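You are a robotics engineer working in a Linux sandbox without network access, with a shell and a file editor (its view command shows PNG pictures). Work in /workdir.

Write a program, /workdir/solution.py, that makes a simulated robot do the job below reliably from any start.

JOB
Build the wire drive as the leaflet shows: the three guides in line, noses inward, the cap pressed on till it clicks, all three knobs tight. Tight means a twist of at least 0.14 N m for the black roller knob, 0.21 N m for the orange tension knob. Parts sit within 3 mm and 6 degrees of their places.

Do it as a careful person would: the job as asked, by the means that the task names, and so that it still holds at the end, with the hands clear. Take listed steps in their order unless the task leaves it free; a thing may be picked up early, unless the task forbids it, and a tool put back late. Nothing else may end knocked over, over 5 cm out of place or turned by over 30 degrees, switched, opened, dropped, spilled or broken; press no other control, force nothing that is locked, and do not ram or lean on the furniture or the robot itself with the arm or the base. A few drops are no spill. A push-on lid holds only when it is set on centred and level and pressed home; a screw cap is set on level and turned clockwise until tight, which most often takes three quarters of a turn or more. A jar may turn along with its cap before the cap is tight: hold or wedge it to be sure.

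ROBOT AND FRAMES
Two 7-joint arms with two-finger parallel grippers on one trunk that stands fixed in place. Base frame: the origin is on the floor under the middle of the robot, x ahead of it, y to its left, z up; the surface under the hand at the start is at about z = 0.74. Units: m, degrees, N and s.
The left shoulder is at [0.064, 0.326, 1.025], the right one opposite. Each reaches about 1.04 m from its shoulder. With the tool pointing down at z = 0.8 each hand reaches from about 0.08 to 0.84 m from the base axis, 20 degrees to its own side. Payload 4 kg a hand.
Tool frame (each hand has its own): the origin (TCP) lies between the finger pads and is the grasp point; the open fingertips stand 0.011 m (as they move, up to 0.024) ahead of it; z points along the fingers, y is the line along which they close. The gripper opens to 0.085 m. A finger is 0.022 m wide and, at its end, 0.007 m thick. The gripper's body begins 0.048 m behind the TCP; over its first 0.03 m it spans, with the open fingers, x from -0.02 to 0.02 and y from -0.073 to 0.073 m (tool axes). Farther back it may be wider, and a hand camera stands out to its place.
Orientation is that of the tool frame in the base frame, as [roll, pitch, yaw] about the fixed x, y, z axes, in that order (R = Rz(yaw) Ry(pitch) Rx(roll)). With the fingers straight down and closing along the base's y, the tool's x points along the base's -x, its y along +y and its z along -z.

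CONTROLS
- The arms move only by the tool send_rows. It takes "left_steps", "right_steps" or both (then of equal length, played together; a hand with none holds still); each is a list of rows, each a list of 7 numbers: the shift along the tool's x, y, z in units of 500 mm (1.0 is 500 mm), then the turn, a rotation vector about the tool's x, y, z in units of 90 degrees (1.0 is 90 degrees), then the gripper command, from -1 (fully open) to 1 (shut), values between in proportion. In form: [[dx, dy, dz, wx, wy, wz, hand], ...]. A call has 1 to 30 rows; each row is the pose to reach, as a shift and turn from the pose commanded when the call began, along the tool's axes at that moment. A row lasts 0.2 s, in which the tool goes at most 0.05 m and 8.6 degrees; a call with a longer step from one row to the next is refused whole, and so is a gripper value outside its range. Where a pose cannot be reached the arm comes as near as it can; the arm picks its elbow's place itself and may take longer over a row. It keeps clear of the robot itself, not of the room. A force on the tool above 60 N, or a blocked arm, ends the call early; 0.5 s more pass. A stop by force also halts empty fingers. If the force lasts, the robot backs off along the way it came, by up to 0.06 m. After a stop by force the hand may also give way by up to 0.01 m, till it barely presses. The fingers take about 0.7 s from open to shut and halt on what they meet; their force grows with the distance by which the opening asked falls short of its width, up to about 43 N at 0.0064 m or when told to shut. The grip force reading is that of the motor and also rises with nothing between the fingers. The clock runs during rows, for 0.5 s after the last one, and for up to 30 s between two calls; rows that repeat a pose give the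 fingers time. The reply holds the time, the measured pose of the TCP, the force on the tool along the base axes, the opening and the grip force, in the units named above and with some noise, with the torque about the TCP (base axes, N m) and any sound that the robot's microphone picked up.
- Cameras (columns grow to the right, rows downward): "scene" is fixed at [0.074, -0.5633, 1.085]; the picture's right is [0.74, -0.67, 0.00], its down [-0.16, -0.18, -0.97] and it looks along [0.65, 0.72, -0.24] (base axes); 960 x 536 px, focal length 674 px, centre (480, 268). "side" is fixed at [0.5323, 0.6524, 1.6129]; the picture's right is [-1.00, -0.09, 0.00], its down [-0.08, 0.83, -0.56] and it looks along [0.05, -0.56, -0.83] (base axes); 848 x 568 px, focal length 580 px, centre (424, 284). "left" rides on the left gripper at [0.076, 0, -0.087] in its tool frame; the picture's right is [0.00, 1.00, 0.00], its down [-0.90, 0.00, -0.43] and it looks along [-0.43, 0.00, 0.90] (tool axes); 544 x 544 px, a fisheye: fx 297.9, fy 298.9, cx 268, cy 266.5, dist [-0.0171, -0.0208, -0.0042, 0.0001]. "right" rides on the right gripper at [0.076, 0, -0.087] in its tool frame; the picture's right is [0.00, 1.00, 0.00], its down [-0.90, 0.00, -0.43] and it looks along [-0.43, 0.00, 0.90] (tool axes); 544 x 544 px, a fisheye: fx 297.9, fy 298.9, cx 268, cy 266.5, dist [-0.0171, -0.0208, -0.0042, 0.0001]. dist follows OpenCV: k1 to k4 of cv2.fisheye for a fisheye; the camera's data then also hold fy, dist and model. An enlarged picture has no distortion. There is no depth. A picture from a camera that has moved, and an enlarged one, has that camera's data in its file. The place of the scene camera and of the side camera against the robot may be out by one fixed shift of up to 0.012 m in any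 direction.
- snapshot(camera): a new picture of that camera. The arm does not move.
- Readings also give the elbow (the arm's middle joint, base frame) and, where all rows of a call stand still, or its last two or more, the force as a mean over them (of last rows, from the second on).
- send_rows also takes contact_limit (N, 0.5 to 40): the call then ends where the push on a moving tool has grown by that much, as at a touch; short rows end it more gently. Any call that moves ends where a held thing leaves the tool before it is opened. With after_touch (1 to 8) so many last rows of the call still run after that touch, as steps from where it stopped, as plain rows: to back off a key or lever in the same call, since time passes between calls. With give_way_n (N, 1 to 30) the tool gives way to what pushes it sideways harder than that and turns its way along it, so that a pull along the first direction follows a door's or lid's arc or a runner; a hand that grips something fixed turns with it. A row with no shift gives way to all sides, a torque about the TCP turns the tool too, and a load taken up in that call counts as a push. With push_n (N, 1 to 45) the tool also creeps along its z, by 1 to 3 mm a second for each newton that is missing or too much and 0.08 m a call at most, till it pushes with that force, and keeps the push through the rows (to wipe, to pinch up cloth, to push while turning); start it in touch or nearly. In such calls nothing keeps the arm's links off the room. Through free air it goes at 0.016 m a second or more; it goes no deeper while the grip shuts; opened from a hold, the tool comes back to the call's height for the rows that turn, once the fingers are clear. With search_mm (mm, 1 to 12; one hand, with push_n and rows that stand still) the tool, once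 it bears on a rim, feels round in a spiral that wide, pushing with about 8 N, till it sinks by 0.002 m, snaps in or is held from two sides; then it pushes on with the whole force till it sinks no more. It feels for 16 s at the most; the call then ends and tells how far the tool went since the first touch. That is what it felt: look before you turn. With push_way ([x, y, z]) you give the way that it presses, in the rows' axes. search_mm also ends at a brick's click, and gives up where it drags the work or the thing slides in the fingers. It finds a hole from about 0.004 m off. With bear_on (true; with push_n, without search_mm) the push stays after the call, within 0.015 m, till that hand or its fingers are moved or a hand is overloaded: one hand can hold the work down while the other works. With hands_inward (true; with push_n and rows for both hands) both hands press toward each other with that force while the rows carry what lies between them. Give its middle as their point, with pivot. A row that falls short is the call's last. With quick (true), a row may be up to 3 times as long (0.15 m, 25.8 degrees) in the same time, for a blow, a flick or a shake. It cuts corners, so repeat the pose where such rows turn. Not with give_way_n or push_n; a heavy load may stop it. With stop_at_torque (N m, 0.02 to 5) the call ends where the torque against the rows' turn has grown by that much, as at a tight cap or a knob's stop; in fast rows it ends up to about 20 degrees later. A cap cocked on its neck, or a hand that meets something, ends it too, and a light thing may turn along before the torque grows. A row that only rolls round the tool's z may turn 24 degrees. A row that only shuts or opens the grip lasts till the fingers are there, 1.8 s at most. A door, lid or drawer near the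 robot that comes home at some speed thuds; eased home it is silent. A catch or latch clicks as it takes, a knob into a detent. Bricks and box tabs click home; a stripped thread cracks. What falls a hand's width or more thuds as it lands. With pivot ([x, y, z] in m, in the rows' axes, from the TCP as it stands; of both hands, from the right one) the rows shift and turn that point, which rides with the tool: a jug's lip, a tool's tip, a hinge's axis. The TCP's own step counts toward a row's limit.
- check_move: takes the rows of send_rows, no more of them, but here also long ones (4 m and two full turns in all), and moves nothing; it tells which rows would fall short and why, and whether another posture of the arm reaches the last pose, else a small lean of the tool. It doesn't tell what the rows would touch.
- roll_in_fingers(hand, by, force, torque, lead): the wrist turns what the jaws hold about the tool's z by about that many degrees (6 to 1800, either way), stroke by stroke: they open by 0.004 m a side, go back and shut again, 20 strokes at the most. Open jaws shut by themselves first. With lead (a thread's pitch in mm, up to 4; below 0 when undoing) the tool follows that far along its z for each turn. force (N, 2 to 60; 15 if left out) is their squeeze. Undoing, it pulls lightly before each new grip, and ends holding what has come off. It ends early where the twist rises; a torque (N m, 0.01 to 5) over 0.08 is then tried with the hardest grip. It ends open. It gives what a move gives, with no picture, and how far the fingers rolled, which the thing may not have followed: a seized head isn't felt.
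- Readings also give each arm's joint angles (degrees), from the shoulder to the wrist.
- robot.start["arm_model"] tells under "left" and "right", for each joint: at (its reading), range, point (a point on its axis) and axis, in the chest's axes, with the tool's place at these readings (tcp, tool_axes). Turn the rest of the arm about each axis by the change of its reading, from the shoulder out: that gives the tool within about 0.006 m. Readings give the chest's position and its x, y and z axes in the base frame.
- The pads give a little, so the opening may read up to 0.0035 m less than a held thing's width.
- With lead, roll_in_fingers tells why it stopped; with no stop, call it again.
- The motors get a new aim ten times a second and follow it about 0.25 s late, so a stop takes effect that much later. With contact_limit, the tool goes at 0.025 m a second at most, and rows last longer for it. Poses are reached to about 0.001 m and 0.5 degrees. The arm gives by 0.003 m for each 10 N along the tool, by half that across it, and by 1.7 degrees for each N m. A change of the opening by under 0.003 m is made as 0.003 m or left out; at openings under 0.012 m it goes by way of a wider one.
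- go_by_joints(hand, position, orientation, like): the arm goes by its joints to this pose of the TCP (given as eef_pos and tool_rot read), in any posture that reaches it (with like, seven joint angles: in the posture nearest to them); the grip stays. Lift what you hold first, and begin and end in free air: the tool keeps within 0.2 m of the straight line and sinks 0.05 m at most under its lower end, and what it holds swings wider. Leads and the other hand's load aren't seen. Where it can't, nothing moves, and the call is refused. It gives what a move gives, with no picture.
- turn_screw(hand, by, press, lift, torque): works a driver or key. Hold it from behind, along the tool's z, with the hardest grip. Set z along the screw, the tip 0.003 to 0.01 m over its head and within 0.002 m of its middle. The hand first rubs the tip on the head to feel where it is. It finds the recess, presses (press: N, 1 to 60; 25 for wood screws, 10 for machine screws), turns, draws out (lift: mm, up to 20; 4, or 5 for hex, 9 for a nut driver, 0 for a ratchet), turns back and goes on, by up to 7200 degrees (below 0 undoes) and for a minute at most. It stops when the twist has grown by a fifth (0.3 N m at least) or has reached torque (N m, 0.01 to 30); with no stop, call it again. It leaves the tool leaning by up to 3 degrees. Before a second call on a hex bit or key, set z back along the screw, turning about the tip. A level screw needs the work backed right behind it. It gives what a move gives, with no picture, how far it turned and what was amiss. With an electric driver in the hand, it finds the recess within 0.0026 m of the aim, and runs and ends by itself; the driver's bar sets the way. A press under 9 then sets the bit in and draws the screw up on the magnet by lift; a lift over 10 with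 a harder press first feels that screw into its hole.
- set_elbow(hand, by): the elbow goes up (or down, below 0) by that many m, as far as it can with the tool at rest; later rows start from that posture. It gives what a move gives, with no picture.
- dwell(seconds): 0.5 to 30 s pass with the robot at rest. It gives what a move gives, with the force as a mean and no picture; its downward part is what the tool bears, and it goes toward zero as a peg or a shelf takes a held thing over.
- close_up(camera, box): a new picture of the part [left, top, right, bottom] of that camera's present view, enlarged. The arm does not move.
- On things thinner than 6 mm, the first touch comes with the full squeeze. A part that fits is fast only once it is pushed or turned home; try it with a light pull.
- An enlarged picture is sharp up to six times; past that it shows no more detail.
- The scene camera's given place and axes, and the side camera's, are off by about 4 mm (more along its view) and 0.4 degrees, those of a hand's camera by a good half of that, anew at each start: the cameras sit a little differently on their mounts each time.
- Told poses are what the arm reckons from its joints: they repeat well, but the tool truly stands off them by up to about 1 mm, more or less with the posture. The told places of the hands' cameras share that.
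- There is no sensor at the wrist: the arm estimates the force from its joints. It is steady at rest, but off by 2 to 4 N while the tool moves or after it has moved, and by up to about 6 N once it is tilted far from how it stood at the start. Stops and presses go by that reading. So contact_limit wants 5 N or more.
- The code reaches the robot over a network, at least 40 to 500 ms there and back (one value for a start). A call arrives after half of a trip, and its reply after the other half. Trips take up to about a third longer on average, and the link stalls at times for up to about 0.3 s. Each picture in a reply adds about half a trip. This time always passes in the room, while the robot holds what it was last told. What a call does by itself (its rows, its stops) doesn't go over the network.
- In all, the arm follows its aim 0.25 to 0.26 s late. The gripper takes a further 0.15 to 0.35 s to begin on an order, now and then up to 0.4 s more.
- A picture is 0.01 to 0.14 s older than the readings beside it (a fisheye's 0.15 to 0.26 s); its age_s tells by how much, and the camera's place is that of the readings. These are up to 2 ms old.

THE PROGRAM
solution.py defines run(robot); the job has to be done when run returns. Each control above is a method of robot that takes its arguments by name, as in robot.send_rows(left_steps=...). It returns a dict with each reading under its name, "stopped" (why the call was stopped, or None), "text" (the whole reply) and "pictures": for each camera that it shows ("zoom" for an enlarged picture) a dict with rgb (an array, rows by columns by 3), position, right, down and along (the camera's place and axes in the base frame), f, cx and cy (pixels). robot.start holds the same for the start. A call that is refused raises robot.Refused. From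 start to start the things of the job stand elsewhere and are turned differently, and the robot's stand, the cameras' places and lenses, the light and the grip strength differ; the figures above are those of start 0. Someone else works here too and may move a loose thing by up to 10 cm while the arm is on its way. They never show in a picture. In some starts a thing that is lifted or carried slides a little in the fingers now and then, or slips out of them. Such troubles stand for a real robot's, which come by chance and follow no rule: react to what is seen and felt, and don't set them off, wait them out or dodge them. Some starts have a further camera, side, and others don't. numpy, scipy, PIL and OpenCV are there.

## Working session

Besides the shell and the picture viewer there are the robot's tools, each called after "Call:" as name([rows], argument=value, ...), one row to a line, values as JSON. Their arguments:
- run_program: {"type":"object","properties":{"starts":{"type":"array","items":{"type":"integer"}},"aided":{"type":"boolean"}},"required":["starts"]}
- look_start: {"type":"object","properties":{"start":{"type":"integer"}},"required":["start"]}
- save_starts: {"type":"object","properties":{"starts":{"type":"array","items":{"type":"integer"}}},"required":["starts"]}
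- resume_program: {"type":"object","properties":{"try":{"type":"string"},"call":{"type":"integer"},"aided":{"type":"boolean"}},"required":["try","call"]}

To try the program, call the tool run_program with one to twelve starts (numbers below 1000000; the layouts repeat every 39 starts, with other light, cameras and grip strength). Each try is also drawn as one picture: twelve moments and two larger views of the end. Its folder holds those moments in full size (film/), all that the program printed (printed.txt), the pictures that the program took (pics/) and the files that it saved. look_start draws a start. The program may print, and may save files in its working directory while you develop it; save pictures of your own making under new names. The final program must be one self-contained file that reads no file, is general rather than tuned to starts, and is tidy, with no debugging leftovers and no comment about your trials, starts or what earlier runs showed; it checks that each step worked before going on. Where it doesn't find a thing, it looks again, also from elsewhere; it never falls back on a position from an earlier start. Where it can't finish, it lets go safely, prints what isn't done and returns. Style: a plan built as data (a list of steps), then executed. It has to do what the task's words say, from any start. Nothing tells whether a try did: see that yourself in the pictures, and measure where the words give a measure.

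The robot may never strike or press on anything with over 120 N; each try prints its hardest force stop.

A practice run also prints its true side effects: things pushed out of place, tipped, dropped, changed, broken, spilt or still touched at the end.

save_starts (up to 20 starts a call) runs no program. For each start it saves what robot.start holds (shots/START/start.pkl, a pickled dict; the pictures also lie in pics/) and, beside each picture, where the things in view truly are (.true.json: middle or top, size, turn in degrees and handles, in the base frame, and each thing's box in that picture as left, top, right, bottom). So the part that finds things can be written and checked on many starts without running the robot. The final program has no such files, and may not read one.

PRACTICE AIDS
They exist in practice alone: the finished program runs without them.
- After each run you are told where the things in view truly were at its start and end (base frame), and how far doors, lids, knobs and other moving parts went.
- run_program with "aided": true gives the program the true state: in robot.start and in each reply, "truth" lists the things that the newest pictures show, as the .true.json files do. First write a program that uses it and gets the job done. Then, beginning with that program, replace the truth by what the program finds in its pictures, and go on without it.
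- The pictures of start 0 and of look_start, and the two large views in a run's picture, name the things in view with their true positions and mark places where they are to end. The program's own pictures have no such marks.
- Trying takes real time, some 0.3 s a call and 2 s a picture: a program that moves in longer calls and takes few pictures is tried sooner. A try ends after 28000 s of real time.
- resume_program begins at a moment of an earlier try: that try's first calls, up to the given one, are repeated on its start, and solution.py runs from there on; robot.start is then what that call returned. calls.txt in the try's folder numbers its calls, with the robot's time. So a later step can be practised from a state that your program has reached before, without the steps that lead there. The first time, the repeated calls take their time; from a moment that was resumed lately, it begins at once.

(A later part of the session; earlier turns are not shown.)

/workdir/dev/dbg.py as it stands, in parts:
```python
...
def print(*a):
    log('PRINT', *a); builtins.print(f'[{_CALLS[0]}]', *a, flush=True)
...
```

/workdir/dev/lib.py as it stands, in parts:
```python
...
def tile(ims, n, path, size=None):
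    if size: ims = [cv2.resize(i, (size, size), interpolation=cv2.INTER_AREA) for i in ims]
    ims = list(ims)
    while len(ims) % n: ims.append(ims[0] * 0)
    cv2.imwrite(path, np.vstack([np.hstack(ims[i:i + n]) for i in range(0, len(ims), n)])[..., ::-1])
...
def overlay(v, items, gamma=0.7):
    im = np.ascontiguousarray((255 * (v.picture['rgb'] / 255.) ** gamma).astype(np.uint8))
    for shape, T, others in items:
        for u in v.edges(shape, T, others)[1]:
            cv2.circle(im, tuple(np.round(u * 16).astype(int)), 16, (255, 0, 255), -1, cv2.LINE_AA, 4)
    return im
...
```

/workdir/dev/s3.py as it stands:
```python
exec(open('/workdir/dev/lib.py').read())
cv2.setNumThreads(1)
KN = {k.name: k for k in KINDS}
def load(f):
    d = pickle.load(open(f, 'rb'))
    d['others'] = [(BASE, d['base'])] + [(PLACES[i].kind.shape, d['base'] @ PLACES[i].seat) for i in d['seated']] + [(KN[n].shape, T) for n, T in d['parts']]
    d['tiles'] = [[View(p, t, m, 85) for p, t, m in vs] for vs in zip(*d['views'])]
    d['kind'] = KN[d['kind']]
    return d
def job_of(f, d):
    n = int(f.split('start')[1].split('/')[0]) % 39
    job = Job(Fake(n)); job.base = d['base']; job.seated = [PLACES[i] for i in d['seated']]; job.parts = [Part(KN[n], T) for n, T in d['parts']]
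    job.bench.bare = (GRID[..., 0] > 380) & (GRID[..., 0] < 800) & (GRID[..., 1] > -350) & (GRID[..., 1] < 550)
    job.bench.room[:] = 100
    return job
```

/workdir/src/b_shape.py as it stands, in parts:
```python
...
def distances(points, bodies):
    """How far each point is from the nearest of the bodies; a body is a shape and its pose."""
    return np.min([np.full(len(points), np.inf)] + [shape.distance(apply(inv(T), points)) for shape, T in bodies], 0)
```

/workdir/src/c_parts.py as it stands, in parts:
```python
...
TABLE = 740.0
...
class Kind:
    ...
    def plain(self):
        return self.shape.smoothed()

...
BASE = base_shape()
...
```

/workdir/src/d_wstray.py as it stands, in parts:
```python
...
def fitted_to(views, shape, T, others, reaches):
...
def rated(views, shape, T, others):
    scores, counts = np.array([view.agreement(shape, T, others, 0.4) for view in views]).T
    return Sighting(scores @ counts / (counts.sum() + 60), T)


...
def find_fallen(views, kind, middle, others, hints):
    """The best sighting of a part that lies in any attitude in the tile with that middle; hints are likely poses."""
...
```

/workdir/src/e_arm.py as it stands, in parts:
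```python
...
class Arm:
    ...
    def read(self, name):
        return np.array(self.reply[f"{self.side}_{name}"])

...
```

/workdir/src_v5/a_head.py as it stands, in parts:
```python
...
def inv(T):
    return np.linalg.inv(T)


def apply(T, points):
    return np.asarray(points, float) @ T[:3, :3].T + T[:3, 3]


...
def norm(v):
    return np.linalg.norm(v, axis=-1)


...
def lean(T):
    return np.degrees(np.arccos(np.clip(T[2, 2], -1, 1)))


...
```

```bash
cd /workdir; sed -n 1,330p src/h_job.py
```

```text
# ---------------------------------------------------------------- the job

HOVER = 60.0  # a carried part's foot over the plate
DETOUR = 6.0  # what it costs to put a part down and take it anew
ATTEMPTS = 12
SURVEY = [(570, 190), (800, 200), (800, 470), (550, 470), (570, -50), (760, -50), (790, -320), (550, -320)]


@dataclass(eq=False)
class Part:
    """A loose part."""
    kind: Kind
    pose: np.ndarray


Load = namedtuple("Load", "arm kind hold held")  # held: the tool's pose in the part's frame, as seen


class Job:
    def __init__(self, robot):
        self.sounds = []
        self.arms = [Arm(robot, side, self.sounds) for side in ("left", "right")]
        self.active, self.load = self.arms[0], None
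        self.base, self.bench, self.parts, self.seated = None, Bench(), [], []
        self.doubts = []  # points near which a missing part may be
        self.failures = []  # the holds that did not get the present part, each with the point where it was sought

    # ---- what is known

    def fitted(self, but=None):
        return [(place.kind.shape, self.base @ place.seat) for place in self.seated if place is not but]

    def bodies(self, but=None):
        built = [] if self.base is None else [(BASE, self.base), *self.fitted(but)]
        return built + [(part.kind.shape, part.pose) for part in self.parts if part is not but]

    def loose(self, kind):
        return [part for part in self.parts if part.kind is kind]

    def missing(self):
        needed = [place.kind for place in PLACES if place not in self.seated]
        return [kind for kind in KINDS if len(self.loose(kind)) < needed.count(kind)]

    def complete(self):
        return self.base is not None and not self.missing()

    def clear_height(self):
        """The height of the TCP at which an empty hand passes over all."""
        top = max([38.5] + [place.seat[2, 3] + place.kind.height for place in self.seated])
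        return TABLE + PLATE + top + (65 if self.missing() else 40)

    def park(self, arm):
        arm.travel(arm.upright([330, 1.45 * arm.shoulder[1], HIGH], np.clip(arm.roll, -90, 90)), HIGH)

    def arm_for(self, spot):
        return min(self.arms, key=lambda arm: norm(arm.shoulder[:2] - spot[:2]) - 60 * (arm is self.active))

    def use(self, arm):
        if arm is not self.active:
            self.park(self.active)
        self.active = arm

    # ---- finding things

    def scan(self, spot, roll=0):
        """Looks down on the table from over the spot, notes what has come or gone, and gives the new blobs."""
        arm = self.arm_for(spot)
        self.use(arm)
        if self.load is None:
            arm.fingers(OPEN, wait=False)
        tool = arm.upright([*spot, HIGH], roll) @ shift(x=-arm.mount[0, 3])
        arm.travel(arm.drawn_in(tool, 15), self.clear_height())
        overview = Overview(arm.snapshot())
        if self.base is None:
            for fit in (locate_base(overview.view, guess, [], 8, 6) for guess in overview.base_guesses()):
                if fit.score > 0.35:
                    self.base = level(fit.pose, TABLE + PLATE)
        if self.load is not None:
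            return []
        self.bench.note(overview, self.base)
        self.parts = [part for part in self.parts if not overview.empty_at(part.pose[:3, 3], part.kind.radius + 4)]
        new = []
        for blob in overview.blobs(self.bodies()):
            if distances(blob.point[None], self.bodies())[0] > 3 and all(norm(blob.point - b.point) > 12 for b in new):
                new.append(blob)
                self.identify(arm, blob)
        return new

    def identify(self, arm, blob):
        """Takes an enlarged picture of a blob and notes the part that explains it best, if any does."""
        view = arm.look(around(shift(*blob.point), 45 if blob.area > 1500 else 30, -10, 20))
        found = []
        for kind in KINDS:
            mismatch = norm(blob.colour - kind.colour)
            if mismatch < 1.0 and blob.area > 0.6 * kind.radius ** 2:
                rise = (view.eye[2] - TABLE - 0.55 * kind.height) / (view.eye[2] - blob.point[2])
                x, y, _ = view.eye + rise * (blob.point - view.eye) - kind.shape.middle
                pose, score, count = locate(view, kind, shift(x, y, TABLE), self.bodies(), 13, 180)
                score -= 0.25 * max(0, mismatch - 0.25)
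                if score > (0.42 if kind.folds > 20 else 0.58):
                    found.append((count * (score - 0.3), Part(kind, pose)))
        if found:
            part = max(found, key=lambda f: f[0])[1]
            if part.kind in self.missing() and all(norm(gap(part.pose, p.pose)[:2]) > 14 for p in self.parts):
                self.parts.append(part)

    def lookouts(self, near):
        """Spots to look from, with the wrist's roll: all over the table, round the base, and all over again."""
        def nearest(spots):
            return spots if near is None else sorted(spots, key=lambda spot: norm(near[:2] - spot))

        yield from ((spot, 0) for spot in nearest(SURVEY))
        if self.base is not None:
            ring = apply(self.base, [(150, 0, 0), (0, 130, 0), (-150, 0, 0), (0, -130, 0)])[:, :2]
            yield from ((spot, roll) for roll in (0, 110) for spot in nearest(list(ring)))
        for roll in (100, -100):
            yield from ((spot, roll) for spot in nearest(list(product((420, 680), (560, 300, 40, -220, -440)))))

    def search(self, found, near=None):
        for spot, roll in self.lookouts(near):
            if found():
                break
            self.scan(spot, roll)
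        return found()

    def circle(self, arm, areas, stations=((-110, 0), (0, 0), (110, 0))):
        """Pictures of each area (a set of points) from several sides; a station is the wrist's roll and a height."""
        self.use(arm)
        arm.fingers(OPEN, wait=False)
        way = 1 if arm.roll < 0 else -1
        for roll, rise in stations:
            tool = arm.upright([*np.vstack(areas).mean(0)[:2], self.clear_height() + rise], way * roll) @ shift(x=-15)
            arm.travel(arm.drawn_in(tool, 15), self.clear_height())
            yield [arm.look(points) for points in areas]

    def calibrate(self, arm):
        """Finds how the camera sits on the hand, from views of the base."""
        sights, start = [], self.base
        for view, in self.circle(arm, [around(start, 75, 0, 20)], ((-110, 5), (0, 60), (0, 0), (110, 5))):
            pose, score, _ = locate_base(view, start, [], 12, 3)
            if score < 0.35:
                self.base = None
                raise Trouble("the base is not where it was")
            sights.append((view, inv(view.camera) @ pose))
        sigma = np.array([2.5, 2.5, 2.5, 0.3, 0.3, 0.3, 5, 5, 0.5, 0.01, 0.01, 3])

        def model(x, i):
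            return sights[i][0].tool @ nudged(arm.told_mount, x[:6]), nudged(start, x[6:])

        def misfit(x):
            poses = [model(x, i) for i in range(len(sights))]
            errors = [gap(inv(camera) @ base, seen) for (camera, base), (_, seen) in zip(poses, sights)]
            return np.r_[np.ravel(np.array(errors) / (0.3, 0.3, 0.5, 1, 1, 0.3)), x / sigma]

        x = least_squares(misfit, np.zeros(12)).x
        x = adjust([(view, BASE, []) for view, _ in sights], model, x, sigma, (1.5, 1, 0.7, 0.5))
        arm.mount, self.base = nudged(arm.told_mount, x[:6]), nudged(start, x[6:])

    def survey(self):
        """Finds the base and the parts, and calibrates the hand cameras."""
        self.park(self.arms[1])
        self.active = self.arms[0]
        for spot in SURVEY:
            self.scan(spot)
        self.search(self.complete)
        if self.base is None:
            raise Trouble("the base is not to be seen")
        for arm in sorted(self.arms, key=lambda arm: arm is not self.active):
            self.calibrate(arm)

    def sight_base(self, arm):
        """Takes the base's pose anew from where the hand is, which cancels the arm's own errors there."""
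        others = self.fitted()
        if self.load is not None:
            others.append((self.load.kind.shape, arm.tool @ inv(self.load.held)))
        pose, score, _ = locate_base(arm.look(around(self.base, 80, 0, 20)), self.base, others, 3, 0)
        if score < 0.35:
            self.base = None
            raise Trouble("the base is not where it was")
        self.base = pose

    # ---- choosing arms and holds

    def mistrust(self, hold):
        return sum(1 + 2 * (failed.tilt == hold.tilt) for failed, _ in self.failures if failed.grip == hold.grip)

    def route(self, kind, part, targets, turning=False):
        """The best arm and hold to take the part, if one is given, and to put it in one of the target poses."""
        best, obstacles = Route(np.inf), self.bodies(but=part)
        moves = [shift(z=min(60, TABLE + PLATE + HOVER - targets[0][2, 3]))]
        moves += [about(targets[0][:3, 3], angle) for angle in (-50, 50) if turning]
        for hold, arm in product(holds(kind), self.arms):
            cost = (abs(hold.tilt) / 4 + 2 * DETOUR * (turning and hold.tilt != 0)
                    + 0.7 * kind.grips.index(hold.grip) + 0.5 * (arm is not self.active) + self.mistrust(hold))
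            take = Stance(0, arm.tool)
            if cost < best.cost and isinstance(part, Part):
                take = best_stance(arm, [part.pose @ S @ hold.tool for S in kind.likenesses], hold.grip.width + 14,
                                   [shift(z=45)], obstacles, self.bench, 12, arm.roll)
            if cost + take.cost < best.cost:
                put = best_stance(arm, [T @ hold.tool for T in targets], hold.grip.width + 4, moves, obstacles,
                                  self.bench, 4, 90 if turning else arm.wrist_roll(take.tool))
                if cost + take.cost + put.cost < best.cost:
                    best = Route(cost + take.cost + put.cost, arm, hold, take.tool, put.tool)
        return best

    def landing(self, arm, kind, hold, spot, limit=np.inf):
        """The best stance in which to put a held part down on the spot: standing if that can be, else with its
        axis across the arm, as the hand leans most freely sideways."""
        best, outward = Stance(limit, None), unit(spot[:2, 3] - arm.shoulder[:2])
        for cost, rest in rests(kind, hold.grip):
            drop = max(0.0, 2.5 - apply(rest @ hold.tool, hand_points(hold.grip.width))[:, 2].min())
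            cost += drop
            if cost < best.cost and drop < 7:
                poses = [spot @ turn(z=a) @ shift(z=drop) @ rest for a in range(0, 360, 15)]
                stance = best_stance(arm, [T @ hold.tool for T in poses if abs(T[:2, 2] @ outward) < 0.3],
                                     hold.grip.width + 5, [shift(z=45)], self.bodies(), self.bench, 10)
                if cost + stance.cost < best.cost:
                    best = Stance(cost + stance.cost, stance.tool)
        return best

    def rescue_route(self, kind, pose, play):
        """The best arm and hold to take a part in any pose, with the fingers that much wider than it, and to put
        it down nearer to standing."""
        best, spot, obstacles = Route(np.inf), self.free_spot(45), self.bodies()
        for (cost, hold), arm in product(wide_holds(kind), self.arms):
            cost += self.mistrust(hold)
            if cost + 20 * hold.grip.axial < best.cost:
                take = best_stance(arm, [pose @ S @ hold.tool for S in kind.likenesses], hold.grip.width + play,
                                   [shift(z=50)], obstacles, self.bench, play / 2)
                if cost + take.cost < best.cost:
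                    put = self.landing(arm, kind, hold, spot, best.cost - cost - take.cost)
                    if put.tool is not None:
                        best = Route(cost + take.cost + put.cost, arm, hold, take.tool, put.tool)
        return best

    def seats(self, place):
        return [self.base @ place.seat @ S for S in place.kind.likenesses]

    def free_spot(self, radius):
        """A bare place on the table with room around it, in reach of both arms if there is one."""
        cells = GRID[::5, ::5][self.bench.vacant[::5, ::5]]
        points = np.c_[cells, np.full(len(cells), TABLE + 5)]
        room = np.min([shape.distance(apply(inv(T), points)) - 25 * (shape is BASE) for shape, T in self.bodies()]
                      + [self.bench.distance(points) + 10], axis=0) - radius
        reach = np.max([norm(cells - arm.shoulder[:2]) for arm in self.arms], axis=0)
        merit = np.minimum(room, 20) * 4 + np.minimum(room, 50) - np.maximum(reach - 660, 0) / 2 - reach / 50
        return shift(*cells[merit.argmax()], TABLE)

    # ---- handling

    def grasp(self, arm, hold, tool, tolerance):
        """Feels its way to that pose and shuts the fingers; checks the width of what they hold."""
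        self.failures.append((hold, apply(tool, (0, 0, fingertip(hold.grip.width)))))
        if arm.move(tool @ shift(z=-1), 5, contact_limit=8):
            raise Trouble("the hand met something on its way down")
        arm.settle(tool)
        arm.fingers(0)
        if abs(arm.opening - hold.grip.width) > tolerance:
            raise Trouble("the fingers did not close on it as they should")
        self.failures.pop()

    def take(self, part, route):
        """Takes a close look at the part, grips it and checks the grip."""
        arm, kind, width = route.arm, part.kind, route.hold.grip.width
        self.use(arm)
        arm.fingers(width + 14, wait=False)
        arm.travel(shift(z=42) @ route.take, self.clear_height())
        self.parts.remove(part)
        self.doubts = [part.pose[:3, 3]]
        view = arm.look(around(part.pose, kind.radius + 10, 0, kind.height))
        pose, score, _ = locate(view, kind, part.pose, self.bodies(), 8, 9)
        if score < 0.3 or abs(gap(part.pose, pose)[5]) > 15:
            raise Trouble("it is not where it was")
        tool = pose @ inv(part.pose) @ route.take
        arm.glide(arm.line(shift(z=42) @ tool))
        self.grasp(arm, route.hold, tool, 2.5)
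        view = arm.look(around(pose, kind.radius + 5, 0, kind.height))
        guess = level(view.tool @ inv(route.hold.tool), pose[2, 3])
        pose, score, _ = locate(view, kind, guess, self.bodies(), 3, 2 if kind.folds == 1 else 9)
        if score < 0.35 or norm(gap(guess, pose)[:2]) > 3:
            pose = guess
        self.load = Load(arm, kind, route.hold, inv(pose) @ view.tool)

    def check_hold(self):
        """Looks how the part sits in the fingers; allows for it having slid along them."""
        arm, kind, hold, held = self.load
        if arm.opening < hold.grip.width - 3:
            raise Trouble("it has left the fingers")
        view = arm.look(around(arm.tool @ inv(held), kind.radius + 5, 0, kind.height))
        was, others = view.tool @ inv(held), self.bodies()
        turns = np.linspace(-0.4, 0.4, 5) * 360 / kind.folds if kind.folds > 2 else [0]
        slid = match(view, kind.shape, [was @ turn(z=a) for a in turns], others, 7, 0.5,
                     ((0, 0, 1), view.tool[:3, 1] / 4))
        kept, slid = (refine(view, kind.shape, T, (0.3, 0.3, 3, 1.5, 1.5, 3), others) for T in (was, slid))
        now, score, _ = slid if slid.score > kept.score + 0.1 else kept
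        slide = gap(was, now)
        if score < 0.3 or lean(now) > 4 or abs(slide[2]) > (1.5 if hold.tilt else 6.5):
            raise Trouble("it has slid in the fingers")
        if abs(slide[2]) > 1:
            self.load = self.load._replace(held=shift(z=-slide[2]) @ held)

    def carry(self, tool):
        """Lifts the held part over all, and brings it to that pose of the tool."""
        arm, kind, _, held = self.load
        below = max(T[2, 3] - apply(T @ inv(held), kind.shape.points)[:, 2].min() for T in (arm.tool, tool))
        arm.travel(tool, TABLE + PLATE + HOVER + below)

    def let_go(self):
        arm, width = self.load.arm, self.load.hold.grip.width
        self.load = None
        arm.fingers(width + 5)

    def set_down(self, tool):
        """Puts the held part on the table, and gives its pose there."""
        arm, _, _, held = self.load
        self.bench.claim(tool)
        self.carry(shift(z=45) @ tool)
        arm.move(shift(z=-2) @ tool, 4, contact_limit=8)
        if arm.tool[2, 3] > tool[2, 3] + 12:
            raise Trouble("the free spot is taken")
        pose = arm.tool @ inv(held)
        self.doubts = [pose[:3, 3]]
        self.let_go()
        arm.glide(arm.line(arm.drawn_in(arm.tool @ shift(z=-45), 3), 10))
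        return pose

    def put_away(self):
        """Puts what the hand holds on a free spot."""
        arm, kind, hold, held = self.load
        self.use(arm)
```

```bash
cd /workdir; sed -n 331,650p src/h_job.py; cat dev/dbg.py dev/inject.py
```

```text
        spot = self.free_spot(45)
        stance = self.landing(arm, kind, hold._replace(tool=held), spot)
        if stance.tool is None:
            self.bench.claim(spot)
            raise Trouble("there is no room to put it down")
        self.set_down(stance.tool)

    def relay(self, part, place):
        """Moves a part to a free spot, from which it can be taken as its seat needs."""
        spot = self.free_spot(part.kind.radius) @ turn(z=heading(self.base @ place.seat))
        for angles in ([0], range(0, 360, 15)):
            route = self.route(part.kind, part, [spot @ turn(z=a) for a in angles])
            if route.cost < DETOUR or len(angles) > 1 and route.cost < np.inf:
                self.take(part, route)
                self.parts.append(Part(part.kind, level(self.set_down(route.put), TABLE)))
                return
        self.parts.remove(part)
        self.rescue(part.kind, part.pose)
        self.gather()

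    def insert(self, place, put):
        """Brings the held part over its seat and lowers it there; a knob is started on its thread."""
        arm, _, hold, _ = self.load
        seat = inv(self.base) @ put @ inv(hold.tool)
        self.carry(shift(z=HOVER - seat[2, 3]) @ put)
        self.sight_base(arm)
        self.check_hold()
        tool = self.base @ seat @ self.load.held
        arm.glide(arm.line(shift(z=place.entry + 8) @ tool))
        arm.settle(shift(z=place.entry + 2) @ tool)
        self.sounds.clear()
        bottom = tool[2, 3] + place.rest
        arm.move(shift(z=place.rest - 2) @ tool, 2, contact_limit=10)
        if arm.tool[2, 3] > bottom + 2:
            arm.follow([arm.tool] * 3, push_n=10, search_mm=4, push_way=arm.down)
            arm.move(shift(z=bottom - 2 - arm.tool[2, 3]) @ arm.tool, 2, contact_limit=10)
        self.check_hold()
        if (arm.tool @ inv(self.load.held))[2, 3] > (self.base @ seat)[2, 3] + place.rest + 2.5:
            raise Trouble("it does not go on")
        if place.tight:
            self.swing(arm, place, arm.tool, self.leeway(arm, place, arm.tool)[0], True)
        self.let_go()
        arm.rise(HOVER - seat[2, 3] - place.rest)
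        if place.tight:
            self.sight_base(arm)

    def check_seat(self, arm, place):
        """Notes the part as seated if a picture shows it so."""
        kind, seat = place.kind, self.base @ place.seat @ shift(z=place.rest)
        view = arm.look(around(seat, kind.radius + 10, 0, kind.height))
        pose, score, _ = locate(view, kind, seat, self.bodies(), 3, 180 if kind.folds > 2 else 8)
        error = gap(seat, pose)
        if score < 0.35 or norm(error[:2]) > 2.8:
            self.doubts.insert(0, seat[:3, 3])
            raise Trouble("it is not on its seat")
        if kind.folds in (1, 2) and abs(error[5]) > 4:
            self.parts.append(Part(kind, pose))
            raise Trouble("it is not in line")
        self.seated.append(place)
        self.doubts, self.failures = [], []

    def reach_for(self, place, kind, opening, rise):
        """Brings a hand over a seated part; gives the route and the tool's pose at the part."""
        route = self.route(kind, place, self.seats(place), place.tight > 0)
        if route.cost == np.inf:
            raise Hopeless("no hand can get at it")
        arm, in_base = route.arm, inv(self.base) @ route.put
        self.use(arm)
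        arm.fingers(opening, wait=False)
        arm.travel(shift(z=rise) @ route.put, self.clear_height())
        self.sight_base(arm)
        return route, self.base @ in_base

    # ---- parts that have gone missing

    def examine(self, kind, middles, hints):
        """The best sighting of a part in the tiles with those middles, from three sides."""
        areas = [around(shift(*middle), TILE + 0.7 * kind.radius, -15, 15) for middle in middles]
        views = zip(*self.circle(self.arm_for(np.mean(middles, 0)), areas))
        found = [find_fallen(seen, kind, middle, self.bodies(), hints) for seen, middle in zip(views, middles)]
        return ranked(Sighting(score - 0.08 * sum(norm(p - apply(pose, kind.centre)) < 25 for _, p in self.failures), pose)
                      for score, pose in found)[0]

    def hunt(self, kind):
        """The pose of a missing part. The longer nothing better shows, the less clear a sighting may be."""
        near = self.doubts[0] if self.doubts else self.active.tool[:3, 3]
        plate_turn = 0 if norm(near[:2] - self.base[:2, 3]) < 160 else len(SURVEY)
        place = next(place for place in PLACES if place not in self.seated)
        best, examined = Sighting(0.0, None), []
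        for n, (spot, roll) in enumerate([*((doubt[:2], 0) for doubt in self.doubts), *self.lookouts(near)]):
            blobs = self.scan(spot, roll)
            if kind not in self.missing():
                part = self.loose(kind)[-1]
                self.parts.remove(part)
                score, pose = self.examine(kind, [apply(part.pose, kind.centre)], [part.pose])
                return part.pose if score < 0.3 or lean(kind.righted(pose)) < 20 else pose
            for blob in sorted(blobs, key=lambda blob: norm(blob.point - near)):
                if (best.score < 0.55 and norm(blob.colour - kind.colour) < 0.6 and blob.area < 2 * kind.outline
                        and self.bench.distance(blob.point[None])[0] > 0
                        and all(norm(blob.point - point) > 15 for point in examined)):
                    examined.append(blob.point)
                    best = ranked([best, self.examine(kind, [blob.point], [])])[0]
            if n == plate_turn and best.score < 0.55:
                hints = [self.base @ place.seat @ shift(z=place.rest)] if place.kind is kind else []
                best = ranked([best, self.examine(kind, apply(self.base, OVER_PLATE), hints)])[0]
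            if best.score > max(0.3, 0.55 - 0.05 * n):
                return best.pose
        raise Hopeless(f"the {kind.name} is not to be seen")

    def rescue(self, kind, pose):
        """Takes a part that lies in any pose, and puts it on the table: standing, or at least nearer to that."""
        for play in (8, 3):
            route = self.rescue_route(kind, pose, play)
            if route.arm is not None:
                break
        else:
            raise Hopeless(f"no hand can get at the {kind.name}")
        arm, self.doubts = route.arm, [pose[:3, 3]]
        self.use(arm)
        arm.fingers(route.hold.grip.width + play, wait=False)
        arm.travel(route.take @ shift(z=-45), self.clear_height())
        self.grasp(arm, route.hold, route.take, 3.5)
        self.load = Load(arm, kind, route.hold, route.hold.tool)
        if arm.move(shift(z=40) @ arm.tool, 4, contact_limit=15) and arm.opening > route.hold.grip.width - 3.5:
            self.let_go()
            self.failures.append((route.hold, pose[:3, 3]))
            raise Trouble("it is caught")
        self.set_down(route.put)

    def gather(self):
        """Finds the missing parts; one that has toppled or lies on the base is stood on the table."""
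        for _ in range(ATTEMPTS):
            if not self.missing():
                return
            kind, place = self.missing()[0], next(place for place in PLACES if place not in self.seated)
            pose = kind.righted(self.hunt(kind))
            errors = np.array([gap(seat, pose) for seat in self.seats(place)])
            error = errors[norm(errors[:, 3:]).argmin()]
            if lean(pose) < 12 and pose[2, 3] < TABLE + 5:
                self.parts.append(Part(kind, level(pose, TABLE)))
            elif (kind is place.kind and norm(error[:2]) < 2.8 and error[2] < place.rest + 2.5 and lean(pose) < 8
                  and (kind.folds not in (1, 2) or abs(error[5]) < 4)):
                self.seated.append(place)
            else:
                self.rescue(kind, pose)
        raise Hopeless(f"the {kind.name} cannot be made to stand")

    # ---- turning knobs

    def leeway(self, arm, place, tool):
        """How far the tool can swing from that pose about a knob's axis, clockwise (below 0) and the other way."""
        axis, limits = (self.base @ place.seat)[:3, 3], []
        points, obstacles = hand_points(place.kind.grips[0].width + 8), self.bodies(but=place)
        for way in (-1, 1):
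            angle = 0
            while abs(angle) < 170:
                T = about(axis, angle + 5 * way) @ tool
                if (arm.spare_reach(T) < 5 or way * arm.wrist_roll(T) > 155
                        or distances(apply(T, points), obstacles).min() < 0.5):
                    break
                angle += 5 * way
            limits.append(angle)
        return limits

    def swing(self, arm, place, tool, angle, gripping):
        """Swings the hand about a knob's axis to that angle from the pose; tells whether the twist stopped it."""
        axis, start = (self.base @ place.seat)[:3, 3], arm.swung(tool)
        rows = 30 if gripping else 2 + int(abs(angle - start) / 7)
        poses = [about(axis, a) @ tool for a in np.linspace(start, angle, rows + 1)[1:]]
        return arm.follow(poses, stop_at_torque=place.tight + 0.16) if gripping else arm.glide(poses)

    def stroke(self, arm, place, tool, start, end):
        """Grips the knob with the hand swung to one angle, and turns it to the other."""
        self.swing(arm, place, tool, start, False)
        arm.fingers(0)
        stiff = self.swing(arm, place, tool, end, True)
        arm.fingers(place.kind.grips[0].width + 8)
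        return stiff

    def sight_knob(self, arm, place):
        """A knob's pose in the base's frame, with its height."""
        kind, seat, others = place.kind, self.base @ place.seat, self.bodies(but=place)
        view = arm.look(around(seat, kind.radius + 6, 0, kind.height))
        pose = locate(view, kind, seat, others, 6, 180).pose
        return refine(view, kind.shape, pose, (3, 3, 3, 0.01, 0.01, 3), others, depth=0.01).pose

    def holds_fast(self, arm, place, hold, tool):
        """Whether the knob is down, and stays as it is under well over its twist or the slipping hardest grip."""
        fold, before = 360 / place.kind.folds, self.sight_knob(arm, place)
        if before[2, 3] > (self.base @ place.seat)[2, 3] + 3:
            return False
        ahead, back = self.leeway(arm, place, tool)
        start = np.clip(arm.swung(tool), ahead + 1.25 * fold, back - fold / 2)
        start += wrap(heading(before) - heading(tool @ inv(hold.tool)) - start, fold)
        self.stroke(arm, place, tool, start, start - 0.75 * fold)
        return abs(wrap(heading(self.sight_knob(arm, place)) - heading(before), fold)) < fold / 7

    # ---- the plan's actions

    def seat(self, place):
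        """Brings a part to its seat, by way of a free spot where one hold will not do well for both ends."""
        kind, turning = place.kind, place.tight > 0

        def choose():
            routes = [(part, self.route(kind, part, self.seats(place), turning)) for part in self.loose(kind)]
            return min(routes, key=lambda r: r[1].cost)

        self.gather()
        if place in self.seated:
            return
        if place.covers:
            self.align(place.covers)
        part, route = choose()
        if route.cost > DETOUR and route.cost > DETOUR + self.route(kind, None, self.seats(place), turning).cost:
            self.relay(part, place)
            part, route = choose()
        if route.cost == np.inf:
            raise Trouble("no hand can bring it to its seat")
        self.take(part, route)
        self.insert(place, route.put)
        self.check_seat(route.arm, place)

    def align(self, place):
        """Looks whether a seated part is still in line, and seats it anew if not."""
        if place not in self.seated:
            return self.seat(place)
        route, _ = self.reach_for(place, place.kind, 40, 40)
        self.seated.remove(place)
        return self.check_seat(route.arm, place)

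    def press(self, place):
        """Pushes the cap home with the shut fingers."""
        top = place.kind.height
        route, tool = self.reach_for(place, replace(place.kind, grips=[Grip(0, 0, top, top)]), 0, 35)
        arm = route.arm
        arm.settle(shift(z=6) @ tool)
        arm.move(shift(z=-3) @ tool, 1, contact_limit=8)
        arm.follow([arm.tool] * 12, push_n=32, push_way=arm.down)
        home = arm.tool[2, 3] < tool[2, 3] + 2
        arm.rise(35)
        if not (home or any("snap" in sound or "click" in sound for sound in self.sounds)):
            raise Trouble("it has not clicked")

    def screw(self, place):
        """Turns a knob down till it is tight."""
        route, tool = self.reach_for(place, place.kind, place.kind.grips[0].width + 10, 28)
        arm, tool = route.arm, shift(z=place.rest / 3) @ tool
        arm.settle(shift(z=26) @ tool)
        if arm.move(shift(z=1) @ tool, 4, contact_limit=8):
            raise Trouble("the hand met something on its way down")
        turns = 0
        while turns < 4 * place.rest / PITCH:
            if route.hold.tilt:
                ahead, back = self.leeway(arm, place, tool)
                back = min(back, ahead + 170)
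                stiff = self.stroke(arm, place, tool, back, ahead) or turns > place.rest / PITCH - 1
                turns += max(back - ahead, 60) / 360
            else:
                stiff = arm.call("roll_in_fingers", hand=arm.side, by=1800, lead=PITCH, torque=place.tight + 0.08)
                turns += max(arm.reply.get("fingers rolled", 0), 180) / 360
                arm.settle(about(tool[:3, 3], arm.swung(tool)) @ tool, 0.5)
            if stiff and self.holds_fast(arm, place, route.hold, tool):
                return arm.rise(28)
        raise Trouble("it does not get tight")

    # ---- running the plan

    def free_hand(self):
        """Takes the hand up from whatever it was at, and puts down what it holds."""
        arm = self.active
        if self.load is not None and arm.opening < self.load.hold.grip.width - 3:
            self.doubts.insert(0, arm.tool[:3, 3])
            self.load = None
        if self.load is None:
            arm.fingers(min(OPEN, max(arm.opening + 6, OPEN * (1 - arm.command) / 2)))
        arm.rise(self.clear_height() - arm.tool[2, 3])
        if self.base is None and not self.search(lambda: self.base is not None, arm.tool[:3, 3]):
            raise Hopeless("the base is not to be seen")
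        if self.load is not None:
            self.put_away()

    def persist(self, name, action, *arguments):
        """Tries an action till it has worked."""
        for attempt in range(ATTEMPTS):
            try:
                if attempt:
                    self.free_hand()
                return action(*arguments)
            except Trouble as trouble:
                print(f"{name}: {trouble}")
        raise Hopeless(f"{name} has failed too often")

    def withdraw(self):
        """Lets go of everything and takes the hand out of the way."""
        for move in (self.free_hand, self.free_hand, lambda: self.park(self.active)):
            try:
                move()
            except (Trouble, Hopeless) as trouble:
                print(f"withdrawing: {trouble}")


def run(robot):
    job, steps = Job(robot), [(f"{action} the {place.kind.name}", action, place) for action, place in PLAN]
    try:
        job.persist("look the bench over", job.survey)
        while steps:
            name, action, place = steps[0]
            job.persist(name, getattr(job, action), place)
            steps.pop(0)
    except Hopeless as reason:
        print(f"Stopped: {reason}.")
    job.withdraw()
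    print(f"Not done: {', '.join(name for name, *_ in steps)}." if steps else "The wire drive is built.")


# ---- development hooks
import pickle, time, json, os, builtins
np.set_printoptions(precision=2, suppress=True, linewidth=200)
_N = [0]; _CALLS = [0]; _T = [0]; _TRUTH = [None]; _LINES = []; _JOB = [None]; _VIEWS = []
def log(*a):
    _LINES.append(f'[{_CALLS[0]} {_T[0]:.0f}s] ' + ' '.join(str(round(x, 2) if isinstance(x, float) else x) for x in a))
def print(*a):
    log('PRINT', *a); builtins.print(f'[{_CALLS[0]}]', *a, flush=True)
def _draw(v, items, tag):
    im = np.ascontiguousarray((255 * (v.picture['rgb'] / 255.) ** 0.7).astype(np.uint8))
    for shape, T, others in items:
        for u in v.edges(shape, T, others)[1]:
            cv2.circle(im, tuple(np.round(u * 16).astype(int)), 12, (255, 0, 255), -1, cv2.LINE_AA, 4)
    name = f"v{_CALLS[0]:04d}_{tag}"
    cv2.imwrite(name + '.jpg', im[..., ::-1], [cv2.IMWRITE_JPEG_QUALITY, 80])
    return name
import sys
def _who(n=2):
    return sys._getframe(n).f_code.co_name
_locate = locate
_ID = []
def locate(view, kind, guess, others, spread, swing):
    r = _locate(view, kind, guess, others, spread, swing)
    who = _who()
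    if who == 'identify':
        _ID.append((view, kind, r, others))
    else:
        log(' ', who, kind.name, float(r[1]), r[2], gap(guess, r[0]), 'depth', float(_X[0][6]), _draw(view, [(kind.shape, r[0], others)], who))
    return r
_locate_base = locate_base
def locate_base(view, guess, others, spread, swing):
    r = _locate_base(view, guess, others, spread, swing)
    log('  base', _who(), float(r[1]), gap(guess, r[0]), _draw(view, [(BASE, r[0], others)], 'base') if r[1] < 0.55 or not swing else '')
    return r
_adjust = adjust
_X = [None]
def adjust(*a):
    _X[0] = _adjust(*a); return _X[0]
_refine = refine
def refine(view, shape, T, sigma, others, *a, **k):
    r = _refine(view, shape, T, sigma, others, *a, **k)
    if _who(3) == 'check_hold':
        job = _JOB[0]
        log('  hold-fit', gap(inv(job.load.held), inv(view.tool) @ r.pose), 'depth', float(_X[0][6]), float(r.score), job.load.arm.opening, _draw(view, [(shape, r.pose, others)], 'hold'), _true_in_hand(view))
    return r
def _true_in_hand(view):
    job = _JOB[0]
    for t in _TRUTH[0] or []:
        if t['name'] == job.load.kind.name and norm(np.array(t['centre']) * 1000 - view.tool[:3, 3]) < 45:
            return 'true', apply(inv(view.tool), np.array(t['centre']) * 1000), t['tilt']
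    return ''
def _wrap(cls, name, after=None, before=None):
    f = getattr(cls, name)
    def g(self, *a, **k):
        if before: before(self, *a, **k)
        r = f(self, *a, **k)
        if after: after(self, r, *a, **k)
        return r
    g.__name__ = name
    setattr(cls, name, g)
def _ident(self, r, arm, blob):
    best = sorted(_ID, key=lambda x: -x[2][2] * (x[2][1] - 0.3))
    new = len(self.parts) > _N[0]
    log('  identify', blob.point[:2], blob.area, blob.colour, 'NEW ' + self.parts[-1].kind.name if new else 'none', [(x[1].name[-12:], round(float(x[2][1]), 2), x[2][2]) for x in best[:2]],
        _draw(best[0][0], [(best[0][1].shape, best[0][2][0], best[0][3])], 'id') if best and not new else '')
    _ID.clear()
_wrap(Job, 'identify', _ident, lambda self, *a: _N.__setitem__(0, len(self.parts)))
_wrap(Job, 'scan', lambda self, r, *a: log('SCAN', a, len(self.parts), self.complete()))
_wrap(Job, 'calibrate', lambda self, r, arm: log('CAL', arm.side, gap(arm.told_mount, arm.mount)))
_wrap(Job, 'take', lambda self, r, p, rt: log('  gripped', rt.arm.opening, rt.arm.read('finger_force'), gap(rt.hold.tool, self.load.held), _true_in_hand(rt.arm)) if False else log('  gripped', rt.arm.opening, rt.arm.read('finger_force'), gap(rt.hold.tool, self.load.held), _true_in_hand(type('V', (), dict(tool=rt.arm.tool)))),
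      lambda self, p, rt: log('TAKE', p.kind.name, p.pose[:2, 3], float(rt.cost), rt.arm.side, rt.hold.tilt, rt.hold.grip, 'rolls', float(rt.arm.wrist_roll(rt.take)), float(rt.arm.wrist_roll(rt.put))))
_wrap(Job, 'set_down', before=lambda self, t: log('SET DOWN', t[:3, 3]))
_wrap(Job, 'reach_for', lambda self, r, *a: log('REACH', a[0].kind.name, r[0].arm.side, r[0].hold.tilt, float(r[0].cost)))
_wrap(Job, 'stroke', lambda self, r, *a: log('  stroke', float(a[3]), float(a[4]), (r or '')[:20]))
_wrap(Job, 'sight_knob', lambda self, r, arm, place: log('  knob', gap(self.base @ place.seat, r)))
_wrap(Job, 'holds_fast', lambda self, r, *a: log('  holds_fast', r))
_wrap(Job, 'leeway', lambda self, r, *a: log('  leeway', r))
_wrap(Job, 'free_hand', before=lambda self: log('FREE HAND', self.active.tool[:3, 3], self.active.opening, self.load and self.load.kind.name))
_KNOWN = {}
def _true_of(kind):
    job = _JOB[0]
    placed = [apply(T, s.middle) for s, T in job.bodies() if s is kind.shape]
    seen = [(when, [int(v) for v in c], t) for (n, _), (c, t, when) in _KNOWN.items() if n == kind.name and all(norm(c - p) > 14 for p in placed)]
    return sorted(seen)[-1:]
_find_fallen = find_fallen
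def find_fallen(views, kind, middle, others, hints):
    t = time.process_time()
    r = _find_fallen(views, kind, middle, others, hints)
    if r.score > 0:
        ims = []
        for v in views:
            im = np.ascontiguousarray((255 * (v.picture['rgb'] / 255.) ** 0.7).astype(np.uint8))
            for u in v.edges(kind.plain, r.pose, others)[1]:
                cv2.circle(im, tuple(np.round(u * 16).astype(int)), 12, (255, 0, 255), -1, cv2.LINE_AA, 4)
            ims.append(cv2.resize(im, (480, 480)))
        name = f"f{_CALLS[0]:04d}_{int(middle[0])}_{int(middle[1])}"
        cv2.imwrite(name + '.jpg', np.hstack(ims)[..., ::-1], [cv2.IMWRITE_JPEG_QUALITY, 80])
        log('  fallen?', kind.name, middle, float(r.score), 'lean', float(lean(r.pose)), apply(r.pose, kind.centre), name, round(time.process_time() - t), 's')
    return r
def _examined(self, r, kind, middles, hints):
    log('EXAMINED', kind.name, len(middles), float(r.score), 'lean', float(lean(r.pose)), apply(r.pose, kind.centre), 'TRUE', _true_of(kind))
    pickle.dump(dict(kind=kind.name, middles=middles, hints=hints, views=[[(v.picture, v.tool, self.active.mount) for v in vs] for vs in _CIRC], true=_true_of(kind),
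                     base=self.base, seated=[PLACES.index(p) for p in self.seated], parts=[(p.kind.name, p.pose) for p in self.parts]), open(f'ex_{_CALLS[0]:04d}.pkl', 'wb'))
_CIRC = []
_circle = Job.circle
def _circ(self, *a):
    _CIRC.clear()
    for vs in _circle(self, *a):
        _CIRC.append(vs); yield vs
Job.circle = _circ
_wrap(Job, 'examine', _examined)
_wrap(Job, 'hunt', lambda self, r, kind: log('HUNTED', kind.name, float(lean(r)), apply(r, kind.centre), 'TRUE', _true_of(kind)), lambda self, kind: log('HUNT', kind.name, self.doubts))
_wrap(Job, 'rescue_route', lambda self, r, kind, pose, play: log('RESCUE', kind.name, play, float(r.cost), *((r.arm.side, r.hold.grip, r.hold.tilt, 'slants', float(slant(r.take)), float(slant(r.put)), r.arm.posture(r.take), r.arm.posture(r.put), 'to lean', float(lean(r.put @ inv(r.hold.tool)))) if r.arm else ())))
_wrap(Job, 'grasp', lambda self, r, arm, hold, *a: log('  grasped', arm.opening, hold.grip.width))
_wrap(Job, 'gather', lambda self, r: None)
def _moved(self, r, goal, pace=20.0, **k):
    if k: log('  move', k, gap(goal, self.tool), self.read('contact_force'), (r or '')[:60])
_wrap(Arm, 'move', _moved)
def _called(self, r, control, **k):
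    h = self.reply.get('heard')
    if h or control != 'send_rows' or 'push_n' in k or (r and 'contact_limit' not in k):
        log('  call', control, 'heard', h, r, {a: b for a, b in self.reply.items() if a in ('fingers rolled', 'strokes')}, self.tool[:3, 3], self.read('joint angles'), self.reply['text'][-200:] if 'search_mm' in k else self.read('contact_force'))
_wrap(Arm, 'call', _called)
_wrap(Job, '__init__', lambda self, *a: _JOB.__setitem__(0, self))
_LOST = ['', 0]
class _Spy:
    def __init__(s, r): s.r = r; s.start = r.start; s.Refused = r.Refused
    def __getattr__(s, n):
        f = getattr(s.r, n)
        def g(**k):
            out = f(**k); _CALLS[0] += 1; _T[0] = out.get('time_s', _T[0])
            if 'truth' in out:
                _TRUTH[0] = out.pop('truth')
                for t in _TRUTH[0]:
                    c = np.array(t.get('centre', (0, 0, 0))) * 1000
                    for key in [key for key, v in _KNOWN.items() if key[0] == t['name'] and norm(v[0] - c) < 8]: del _KNOWN[key]
                    _KNOWN[t['name'], tuple(c)] = c, t.get('tilt'), _CALLS[0]
            if 'left the tool' in str(out.get('stopped')) and _JOB[0].load:
                _LOST[:] = [_JOB[0].load.kind.name, 2]; log('LOST', _LOST[0], _JOB[0].load.arm.tool[:3, 3], len(k.get('left_steps') or k.get('right_steps') or []), 'base', _JOB[0].base[:2, 3])
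            if n == 'snapshot' and _LOST[1] > 0:
                _LOST[1] -= 1
                log('FELL', [(t['name'], np.array(t['centre']) * 1000, t['tilt']) for t in _TRUTH[0] or [] if t['name'] == _LOST[0]])
            return out
        return g
_run = run
def run(robot):
    t = time.time()
    try:
        _run(_Spy(robot))
    finally:
        builtins.print('real', round(time.time() - t), 'cpu', round(time.process_time()))
        open('log.txt', 'w').write('\n'.join(_LINES) + '\n')


# ---- injected drops (development only)
_RNG = [None]; _DROPS = set()
_carry = Job.carry
def _carry_and_drop(self, tool):
    if _RNG[0] is None:
        _RNG[0] = np.random.default_rng(int(self.arms[0].lens['rgb'].sum()))
        _DROPS.update(int(i) for i in _RNG[0].choice(len(PLACES), N_DROPS, replace=False))
        log('WILL DROP', [PLACES[i].kind.name for i in sorted(_DROPS)])
    n = len(self.seated)
    if n in _DROPS and sys._getframe(1).f_code.co_name == 'insert':
        _DROPS.discard(n)
        arm, kind, _, held = self.load
        arm.rise(tool[2, 3] - arm.tool[2, 3])
        way = tool[:2, 3] - arm.tool[:2, 3]
        share = _RNG[0].choice([0.0, 0.0, _RNG[0].uniform(0, 0.5), _RNG[0].uniform(0, 0.8)])
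        if share:
            arm.move(shift(*share * way) @ arm.tool, 35)
        log('INJECT', kind.name, float(share), arm.tool[:3, 3], 'base', self.base[:2, 3])
        arm.fingers(arm.opening + 6, wait=False)
        Arm.follow(arm, arm.line(shift(*unit(way) * min(100, (1 - share) * norm(way))) @ arm.tool, 30))
        arm.fingers(0)
        _LOST[:] = [kind.name, 2]
        raise Trouble('injected drop')
    return _carry(self, tool)
Job.carry = _carry_and_drop
N_DROPS = 9
_print = print
def print(*a):
    log('PRINT', *a)
    if 'Stopped' in a[0] or 'built' in a[0]: builtins.print(f'[{_CALLS[0]}]', *a, flush=True)
```

```bash
cd /workdir; cat dev/lib.py | head -60; cat > dev/s5.py <<'EOF'
exec(open('/workdir/dev/s3.py').read())
_pol = polished
def polished(views, kind, T, others):
    T0 = T
    T = fitted_to(views, kind.plain, T, others, (1.6, 1.2, 1))
    skin = apply(T, kind.plain.points)
    core, height = 0.8 * skin + 0.2 * apply(T, kind.centre), skin[:, 2].min() - TABLE
    r = _pol(views, kind, T0, others)
    print('   ', np.round(apply(r.pose, kind.centre)), 'lean', round(lean(r.pose)), 'core', round(np.mean(distances(core, others) < 0), 2), 'skin', round(distances(skin, others).min(), 1), 'h', round(height, 1), 'score', round(r.score, 2), round(rated(views, kind.shape, r.pose, others).score, 2))
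    return r
for f in sys.argv[1:]:
    d = load(f); kind = d['kind']
    c = np.array(d['true'][0][1], float); tilt = d['true'][0][2]
    ms = np.array(d['middles']); i = int(np.argmin(norm(ms[:, :2] - c[:2])))
    print(f, kind.name, c, tilt, ms[i], 'in base', np.round(apply(inv(d['base']), c)))
    s = find_fallen(d['tiles'][i], kind, ms[i], d['others'], d['hints'])
    print(s.score)
EOF
OMP_NUM_THREADS=1 python3 dev/s5.py runs/021_start84/ex_0818.pkl runs/021_start84/ex_1055.pkl runs/021_start90/ex_0139.pkl runs/021_start90/ex_0647.pkl runs/021_start94/ex_0281.pkl
```

```text
import glob, pickle, sys, time, json
exec(''.join(open(f).read() for f in sorted(glob.glob('/workdir/src/*.py'))))
np.set_printoptions(precision=2, suppress=True, linewidth=200)
class Fake:
    def __init__(s, n): s.start = pickle.load(open(f'/workdir/shots/{n}/start.pkl', 'rb'))
TRUTH = pickle.load(open('/workdir/truth0.pkl', 'rb'))
def true_pose(t):
    c = np.array(t['centre']) * 1000; R = turn(z=t['yaw'])
    if 'base' in t['name']: return shift(c[0], c[1], 818) @ R @ shift(y=-2.4)
    off = {'blue inlet guide': (-9.6, 0), 'brass outlet guide': (-9.6, 0), 'red pressure bridge': (0, -16.5)}.get(t['name'], (0, 0))
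    return shift(c[0], c[1], 740) @ R @ shift(*off)
def tile(ims, n, path, size=None):
    if size: ims = [cv2.resize(i, (size, size), interpolation=cv2.INTER_AREA) for i in ims]
    ims = list(ims)
    while len(ims) % n: ims.append(ims[0] * 0)
    cv2.imwrite(path, np.vstack([np.hstack(ims[i:i + n]) for i in range(0, len(ims), n)])[..., ::-1])
import os, re
from PIL import Image
def pic_files(run):
    calls = [l.split() for l in open(f'/workdir/runs/{run}/calls.txt')]
    nums = [int(c[0]) for c in calls if c[3] in ('snapshot', 'close_up')]
    files = sorted((f for f in os.listdir(f'/workdir/runs/{run}/pics') if f.endswith('.png') and not f.startswith('000')), key=lambda f: int(f.split('_')[0]))
    return dict(zip(nums, files))
_M = {}
def run_view(run, call, opening=30, cal=None):
    n = int(run.split('start')[1]) % 39
    if n not in _M: _M[n] = Arm(Fake(n), 'left', [])
    f = f'/workdir/runs/{run}/pics/' + pic_files(run)[call]
    p = json.load(open(f[:-4] + '.json')); p['rgb'] = np.array(Image.open(f).convert('RGB'))
    m = _M[n].told_mount
    return View(p, camera_pose(p) @ inv(m), m if cal is None else nudged(m, cal), opening)
def overlay(v, items, gamma=0.7):
    im = np.ascontiguousarray((255 * (v.picture['rgb'] / 255.) ** gamma).astype(np.uint8))
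    for shape, T, others in items:
        for u in v.edges(shape, T, others)[1]:
            cv2.circle(im, tuple(np.round(u * 16).astype(int)), 16, (255, 0, 255), -1, cv2.LINE_AA, 4)
    return im
def ray_at(v, z, px=None):
    p = v.picture; px = v.size / 2 if px is None else px
    d = v.camera[:3, :3] @ np.array([(px[0] - p['cx']) / p['f'], (px[1] - p['cy']) / p['f'], 1])
    return v.eye + d * (z - v.eye[2]) / d[2]
runs/021_start84/ex_0818.pkl black roller knob [605. 293. 753.] 91 [606.12 292.84 750.  ] in base [ -5. 166. -65.]
    [597. 300. 746.] lean 42 core 0.0 skin 19.8 h -11.2 score 0.0 0.28
    [599. 299. 746.] lean 38 core 0.0 skin 18.0 h -11.1 score 0.0 0.29
    [606. 295. 747.] lean 4 core 0.0 skin 12.4 h -6.0 score 0.0 0.31
    [603. 296. 748.] lean 21 core 0.0 skin 12.1 h -8.0 score 0.0 0.29
    [604. 294. 747.] lean 170 core 0.0 skin 13.4 h -5.1 score 0.0 0.31
    [590. 304. 733.] lean 149 core 0.0 skin 27.2 h -23.8 score 0.0 0.22
    [598. 298. 748.] lean 139 core 0.0 skin 16.7 h -8.3 score 0.0 0.27
0.0
runs/021_start84/ex_1055.pkl black roller knob [605. 293. 753.] 91 [605.79 294.22 750.  ] in base [ -5. 166. -65.]
    [598. 299. 747.] lean 39 core 0.0 skin 18.3 h -11.3 score 0.0 0.3
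    [605. 295. 746.] lean 2 core 0.0 skin 13.2 h -6.8 score 0.0 0.3
    [599. 299. 748.] lean 37 core 0.0 skin 18.6 h -8.8 score 0.0 0.31
    [603. 296. 747.] lean 7 core 0.0 skin 13.9 h -6.7 score 0.0 0.27
    [598. 300. 742.] lean 85 core 0.0 skin 21.5 h -13.0 score 0.0 0.3
    [591. 304. 735.] lean 149 core 0.0 skin 26.1 h -20.9 score 0.0 0.22
    [596. 299. 746.] lean 147 core 0.0 skin 19.0 h -10.3 score 0.0 0.24
0.0
runs/021_start90/ex_0139.pkl brass pinion [450.  81. 754.] 120 [463.31  81.94 750.  ] in base [ -5. 155. -64.]
    [449.  81. 752.] lean 60 core 0.46 skin -6.9 h -2.6 score 0.0 0.44
    [448.  57. 751.] lean 5 core 0.08 skin -6.9 h 5.3 score 0.0 0.09
    [448.  57. 750.] lean 14 core 0.15 skin -4.7 h 2.4 score 0.0 0.08
    [449.  81. 752.] lean 60 core 0.45 skin -7.0 h -2.7 score 0.0 0.44
    [448.  57. 754.] lean 20 core 0.1 skin -7.2 h 4.7 score 0.0 0.1
    [449.  81. 753.] lean 120 core 0.43 skin -6.4 h -1.6 score 0.0 0.43
    [449.  81. 753.] lean 120 core 0.42 skin -6.8 h -1.2 score 0.0 0.43
0.0
runs/021_start90/ex_0647.pkl brass pinion [450.  81. 754.] 120 [462.53  82.35 750.  ] in base [ -5. 155. -64.]
    [448.  57. 750.] lean 10 core 0.08 skin -6.7 h 2.9 score 0.0 0.09
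    [448.  56. 750.] lean 11 core 0.07 skin -6.6 h 3.6 score 0.0 0.09
    [448.  57. 751.] lean 18 core 0.11 skin -7.3 h 2.9 score 0.0 0.09
    [449.  81. 753.] lean 60 core 0.4 skin -7.4 h -3.7 score 0.0 0.46
    [449.  81. 751.] lean 57 core 0.38 skin -7.2 h -3.5 score 0.0 0.3
    [448.  57. 749.] lean 175 core 0.08 skin -6.2 h 3.3 score 0.0 0.1
    [448.  57. 751.] lean 176 core 0.08 skin -6.9 h 5.0 score 0.0 0.11
0.0
runs/021_start94/ex_0281.pkl yellow shaft cap [ 481. -160.  749.] 88 [ 481.96 -158.89  750.  ] in base [-214.  205.  -69.]
    [ 481. -159.  749.] lean 8 core 0.0 skin 89.9 h -4.3 score 0.5 0.48
    [ 481. -159.  749.] lean 9 core 0.0 skin 89.6 h -2.2 score 0.51 0.49
    [ 480. -158.  751.] lean 33 core 0.0 skin 87.6 h -0.6 score 0.44 0.44
    [ 480. -158.  751.] lean 30 core 0.0 skin 87.7 h -1.2 score 0.43 0.42
    [ 481. -159.  751.] lean 52 core 0.0 skin 88.0 h -1.8 score 0.4 0.4
    [ 481. -158.  748.] lean 167 core 0.0 skin 88.9 h -3.0 score 0.36 0.36
    [ 481. -159.  748.] lean 171 core 0.0 skin 88.7 h -1.3 score 0.42 0.42
0.5113503978032848
```

```bash
cd /workdir; cat > dev/s6.py <<'EOF'
exec(open('/workdir/dev/s3.py').read())
ims = []
for f in sys.argv[2:]:
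    d = load(f); kind = d['kind']
    c = np.array(d['true'][0][1], float)
    ms = np.array(d['middles']); i = int(np.argmin(norm(ms[:, :2] - c[:2])))
    for v in d['tiles'][i]:
        ims.append(overlay(v, [(s, T, []) for s, T in d['others'] if norm(T[:2, 3] - c[:2]) < 60 and s is not BASE], 0.6))
tile(ims, 3, sys.argv[1], 420)
EOF
python3 dev/s6.py /tmp/a.png runs/021_start84/ex_0818.pkl runs/021_start90/ex_0139.pkl runs/021_start94/ex_0281.pkl
```

```text
(no output)
```

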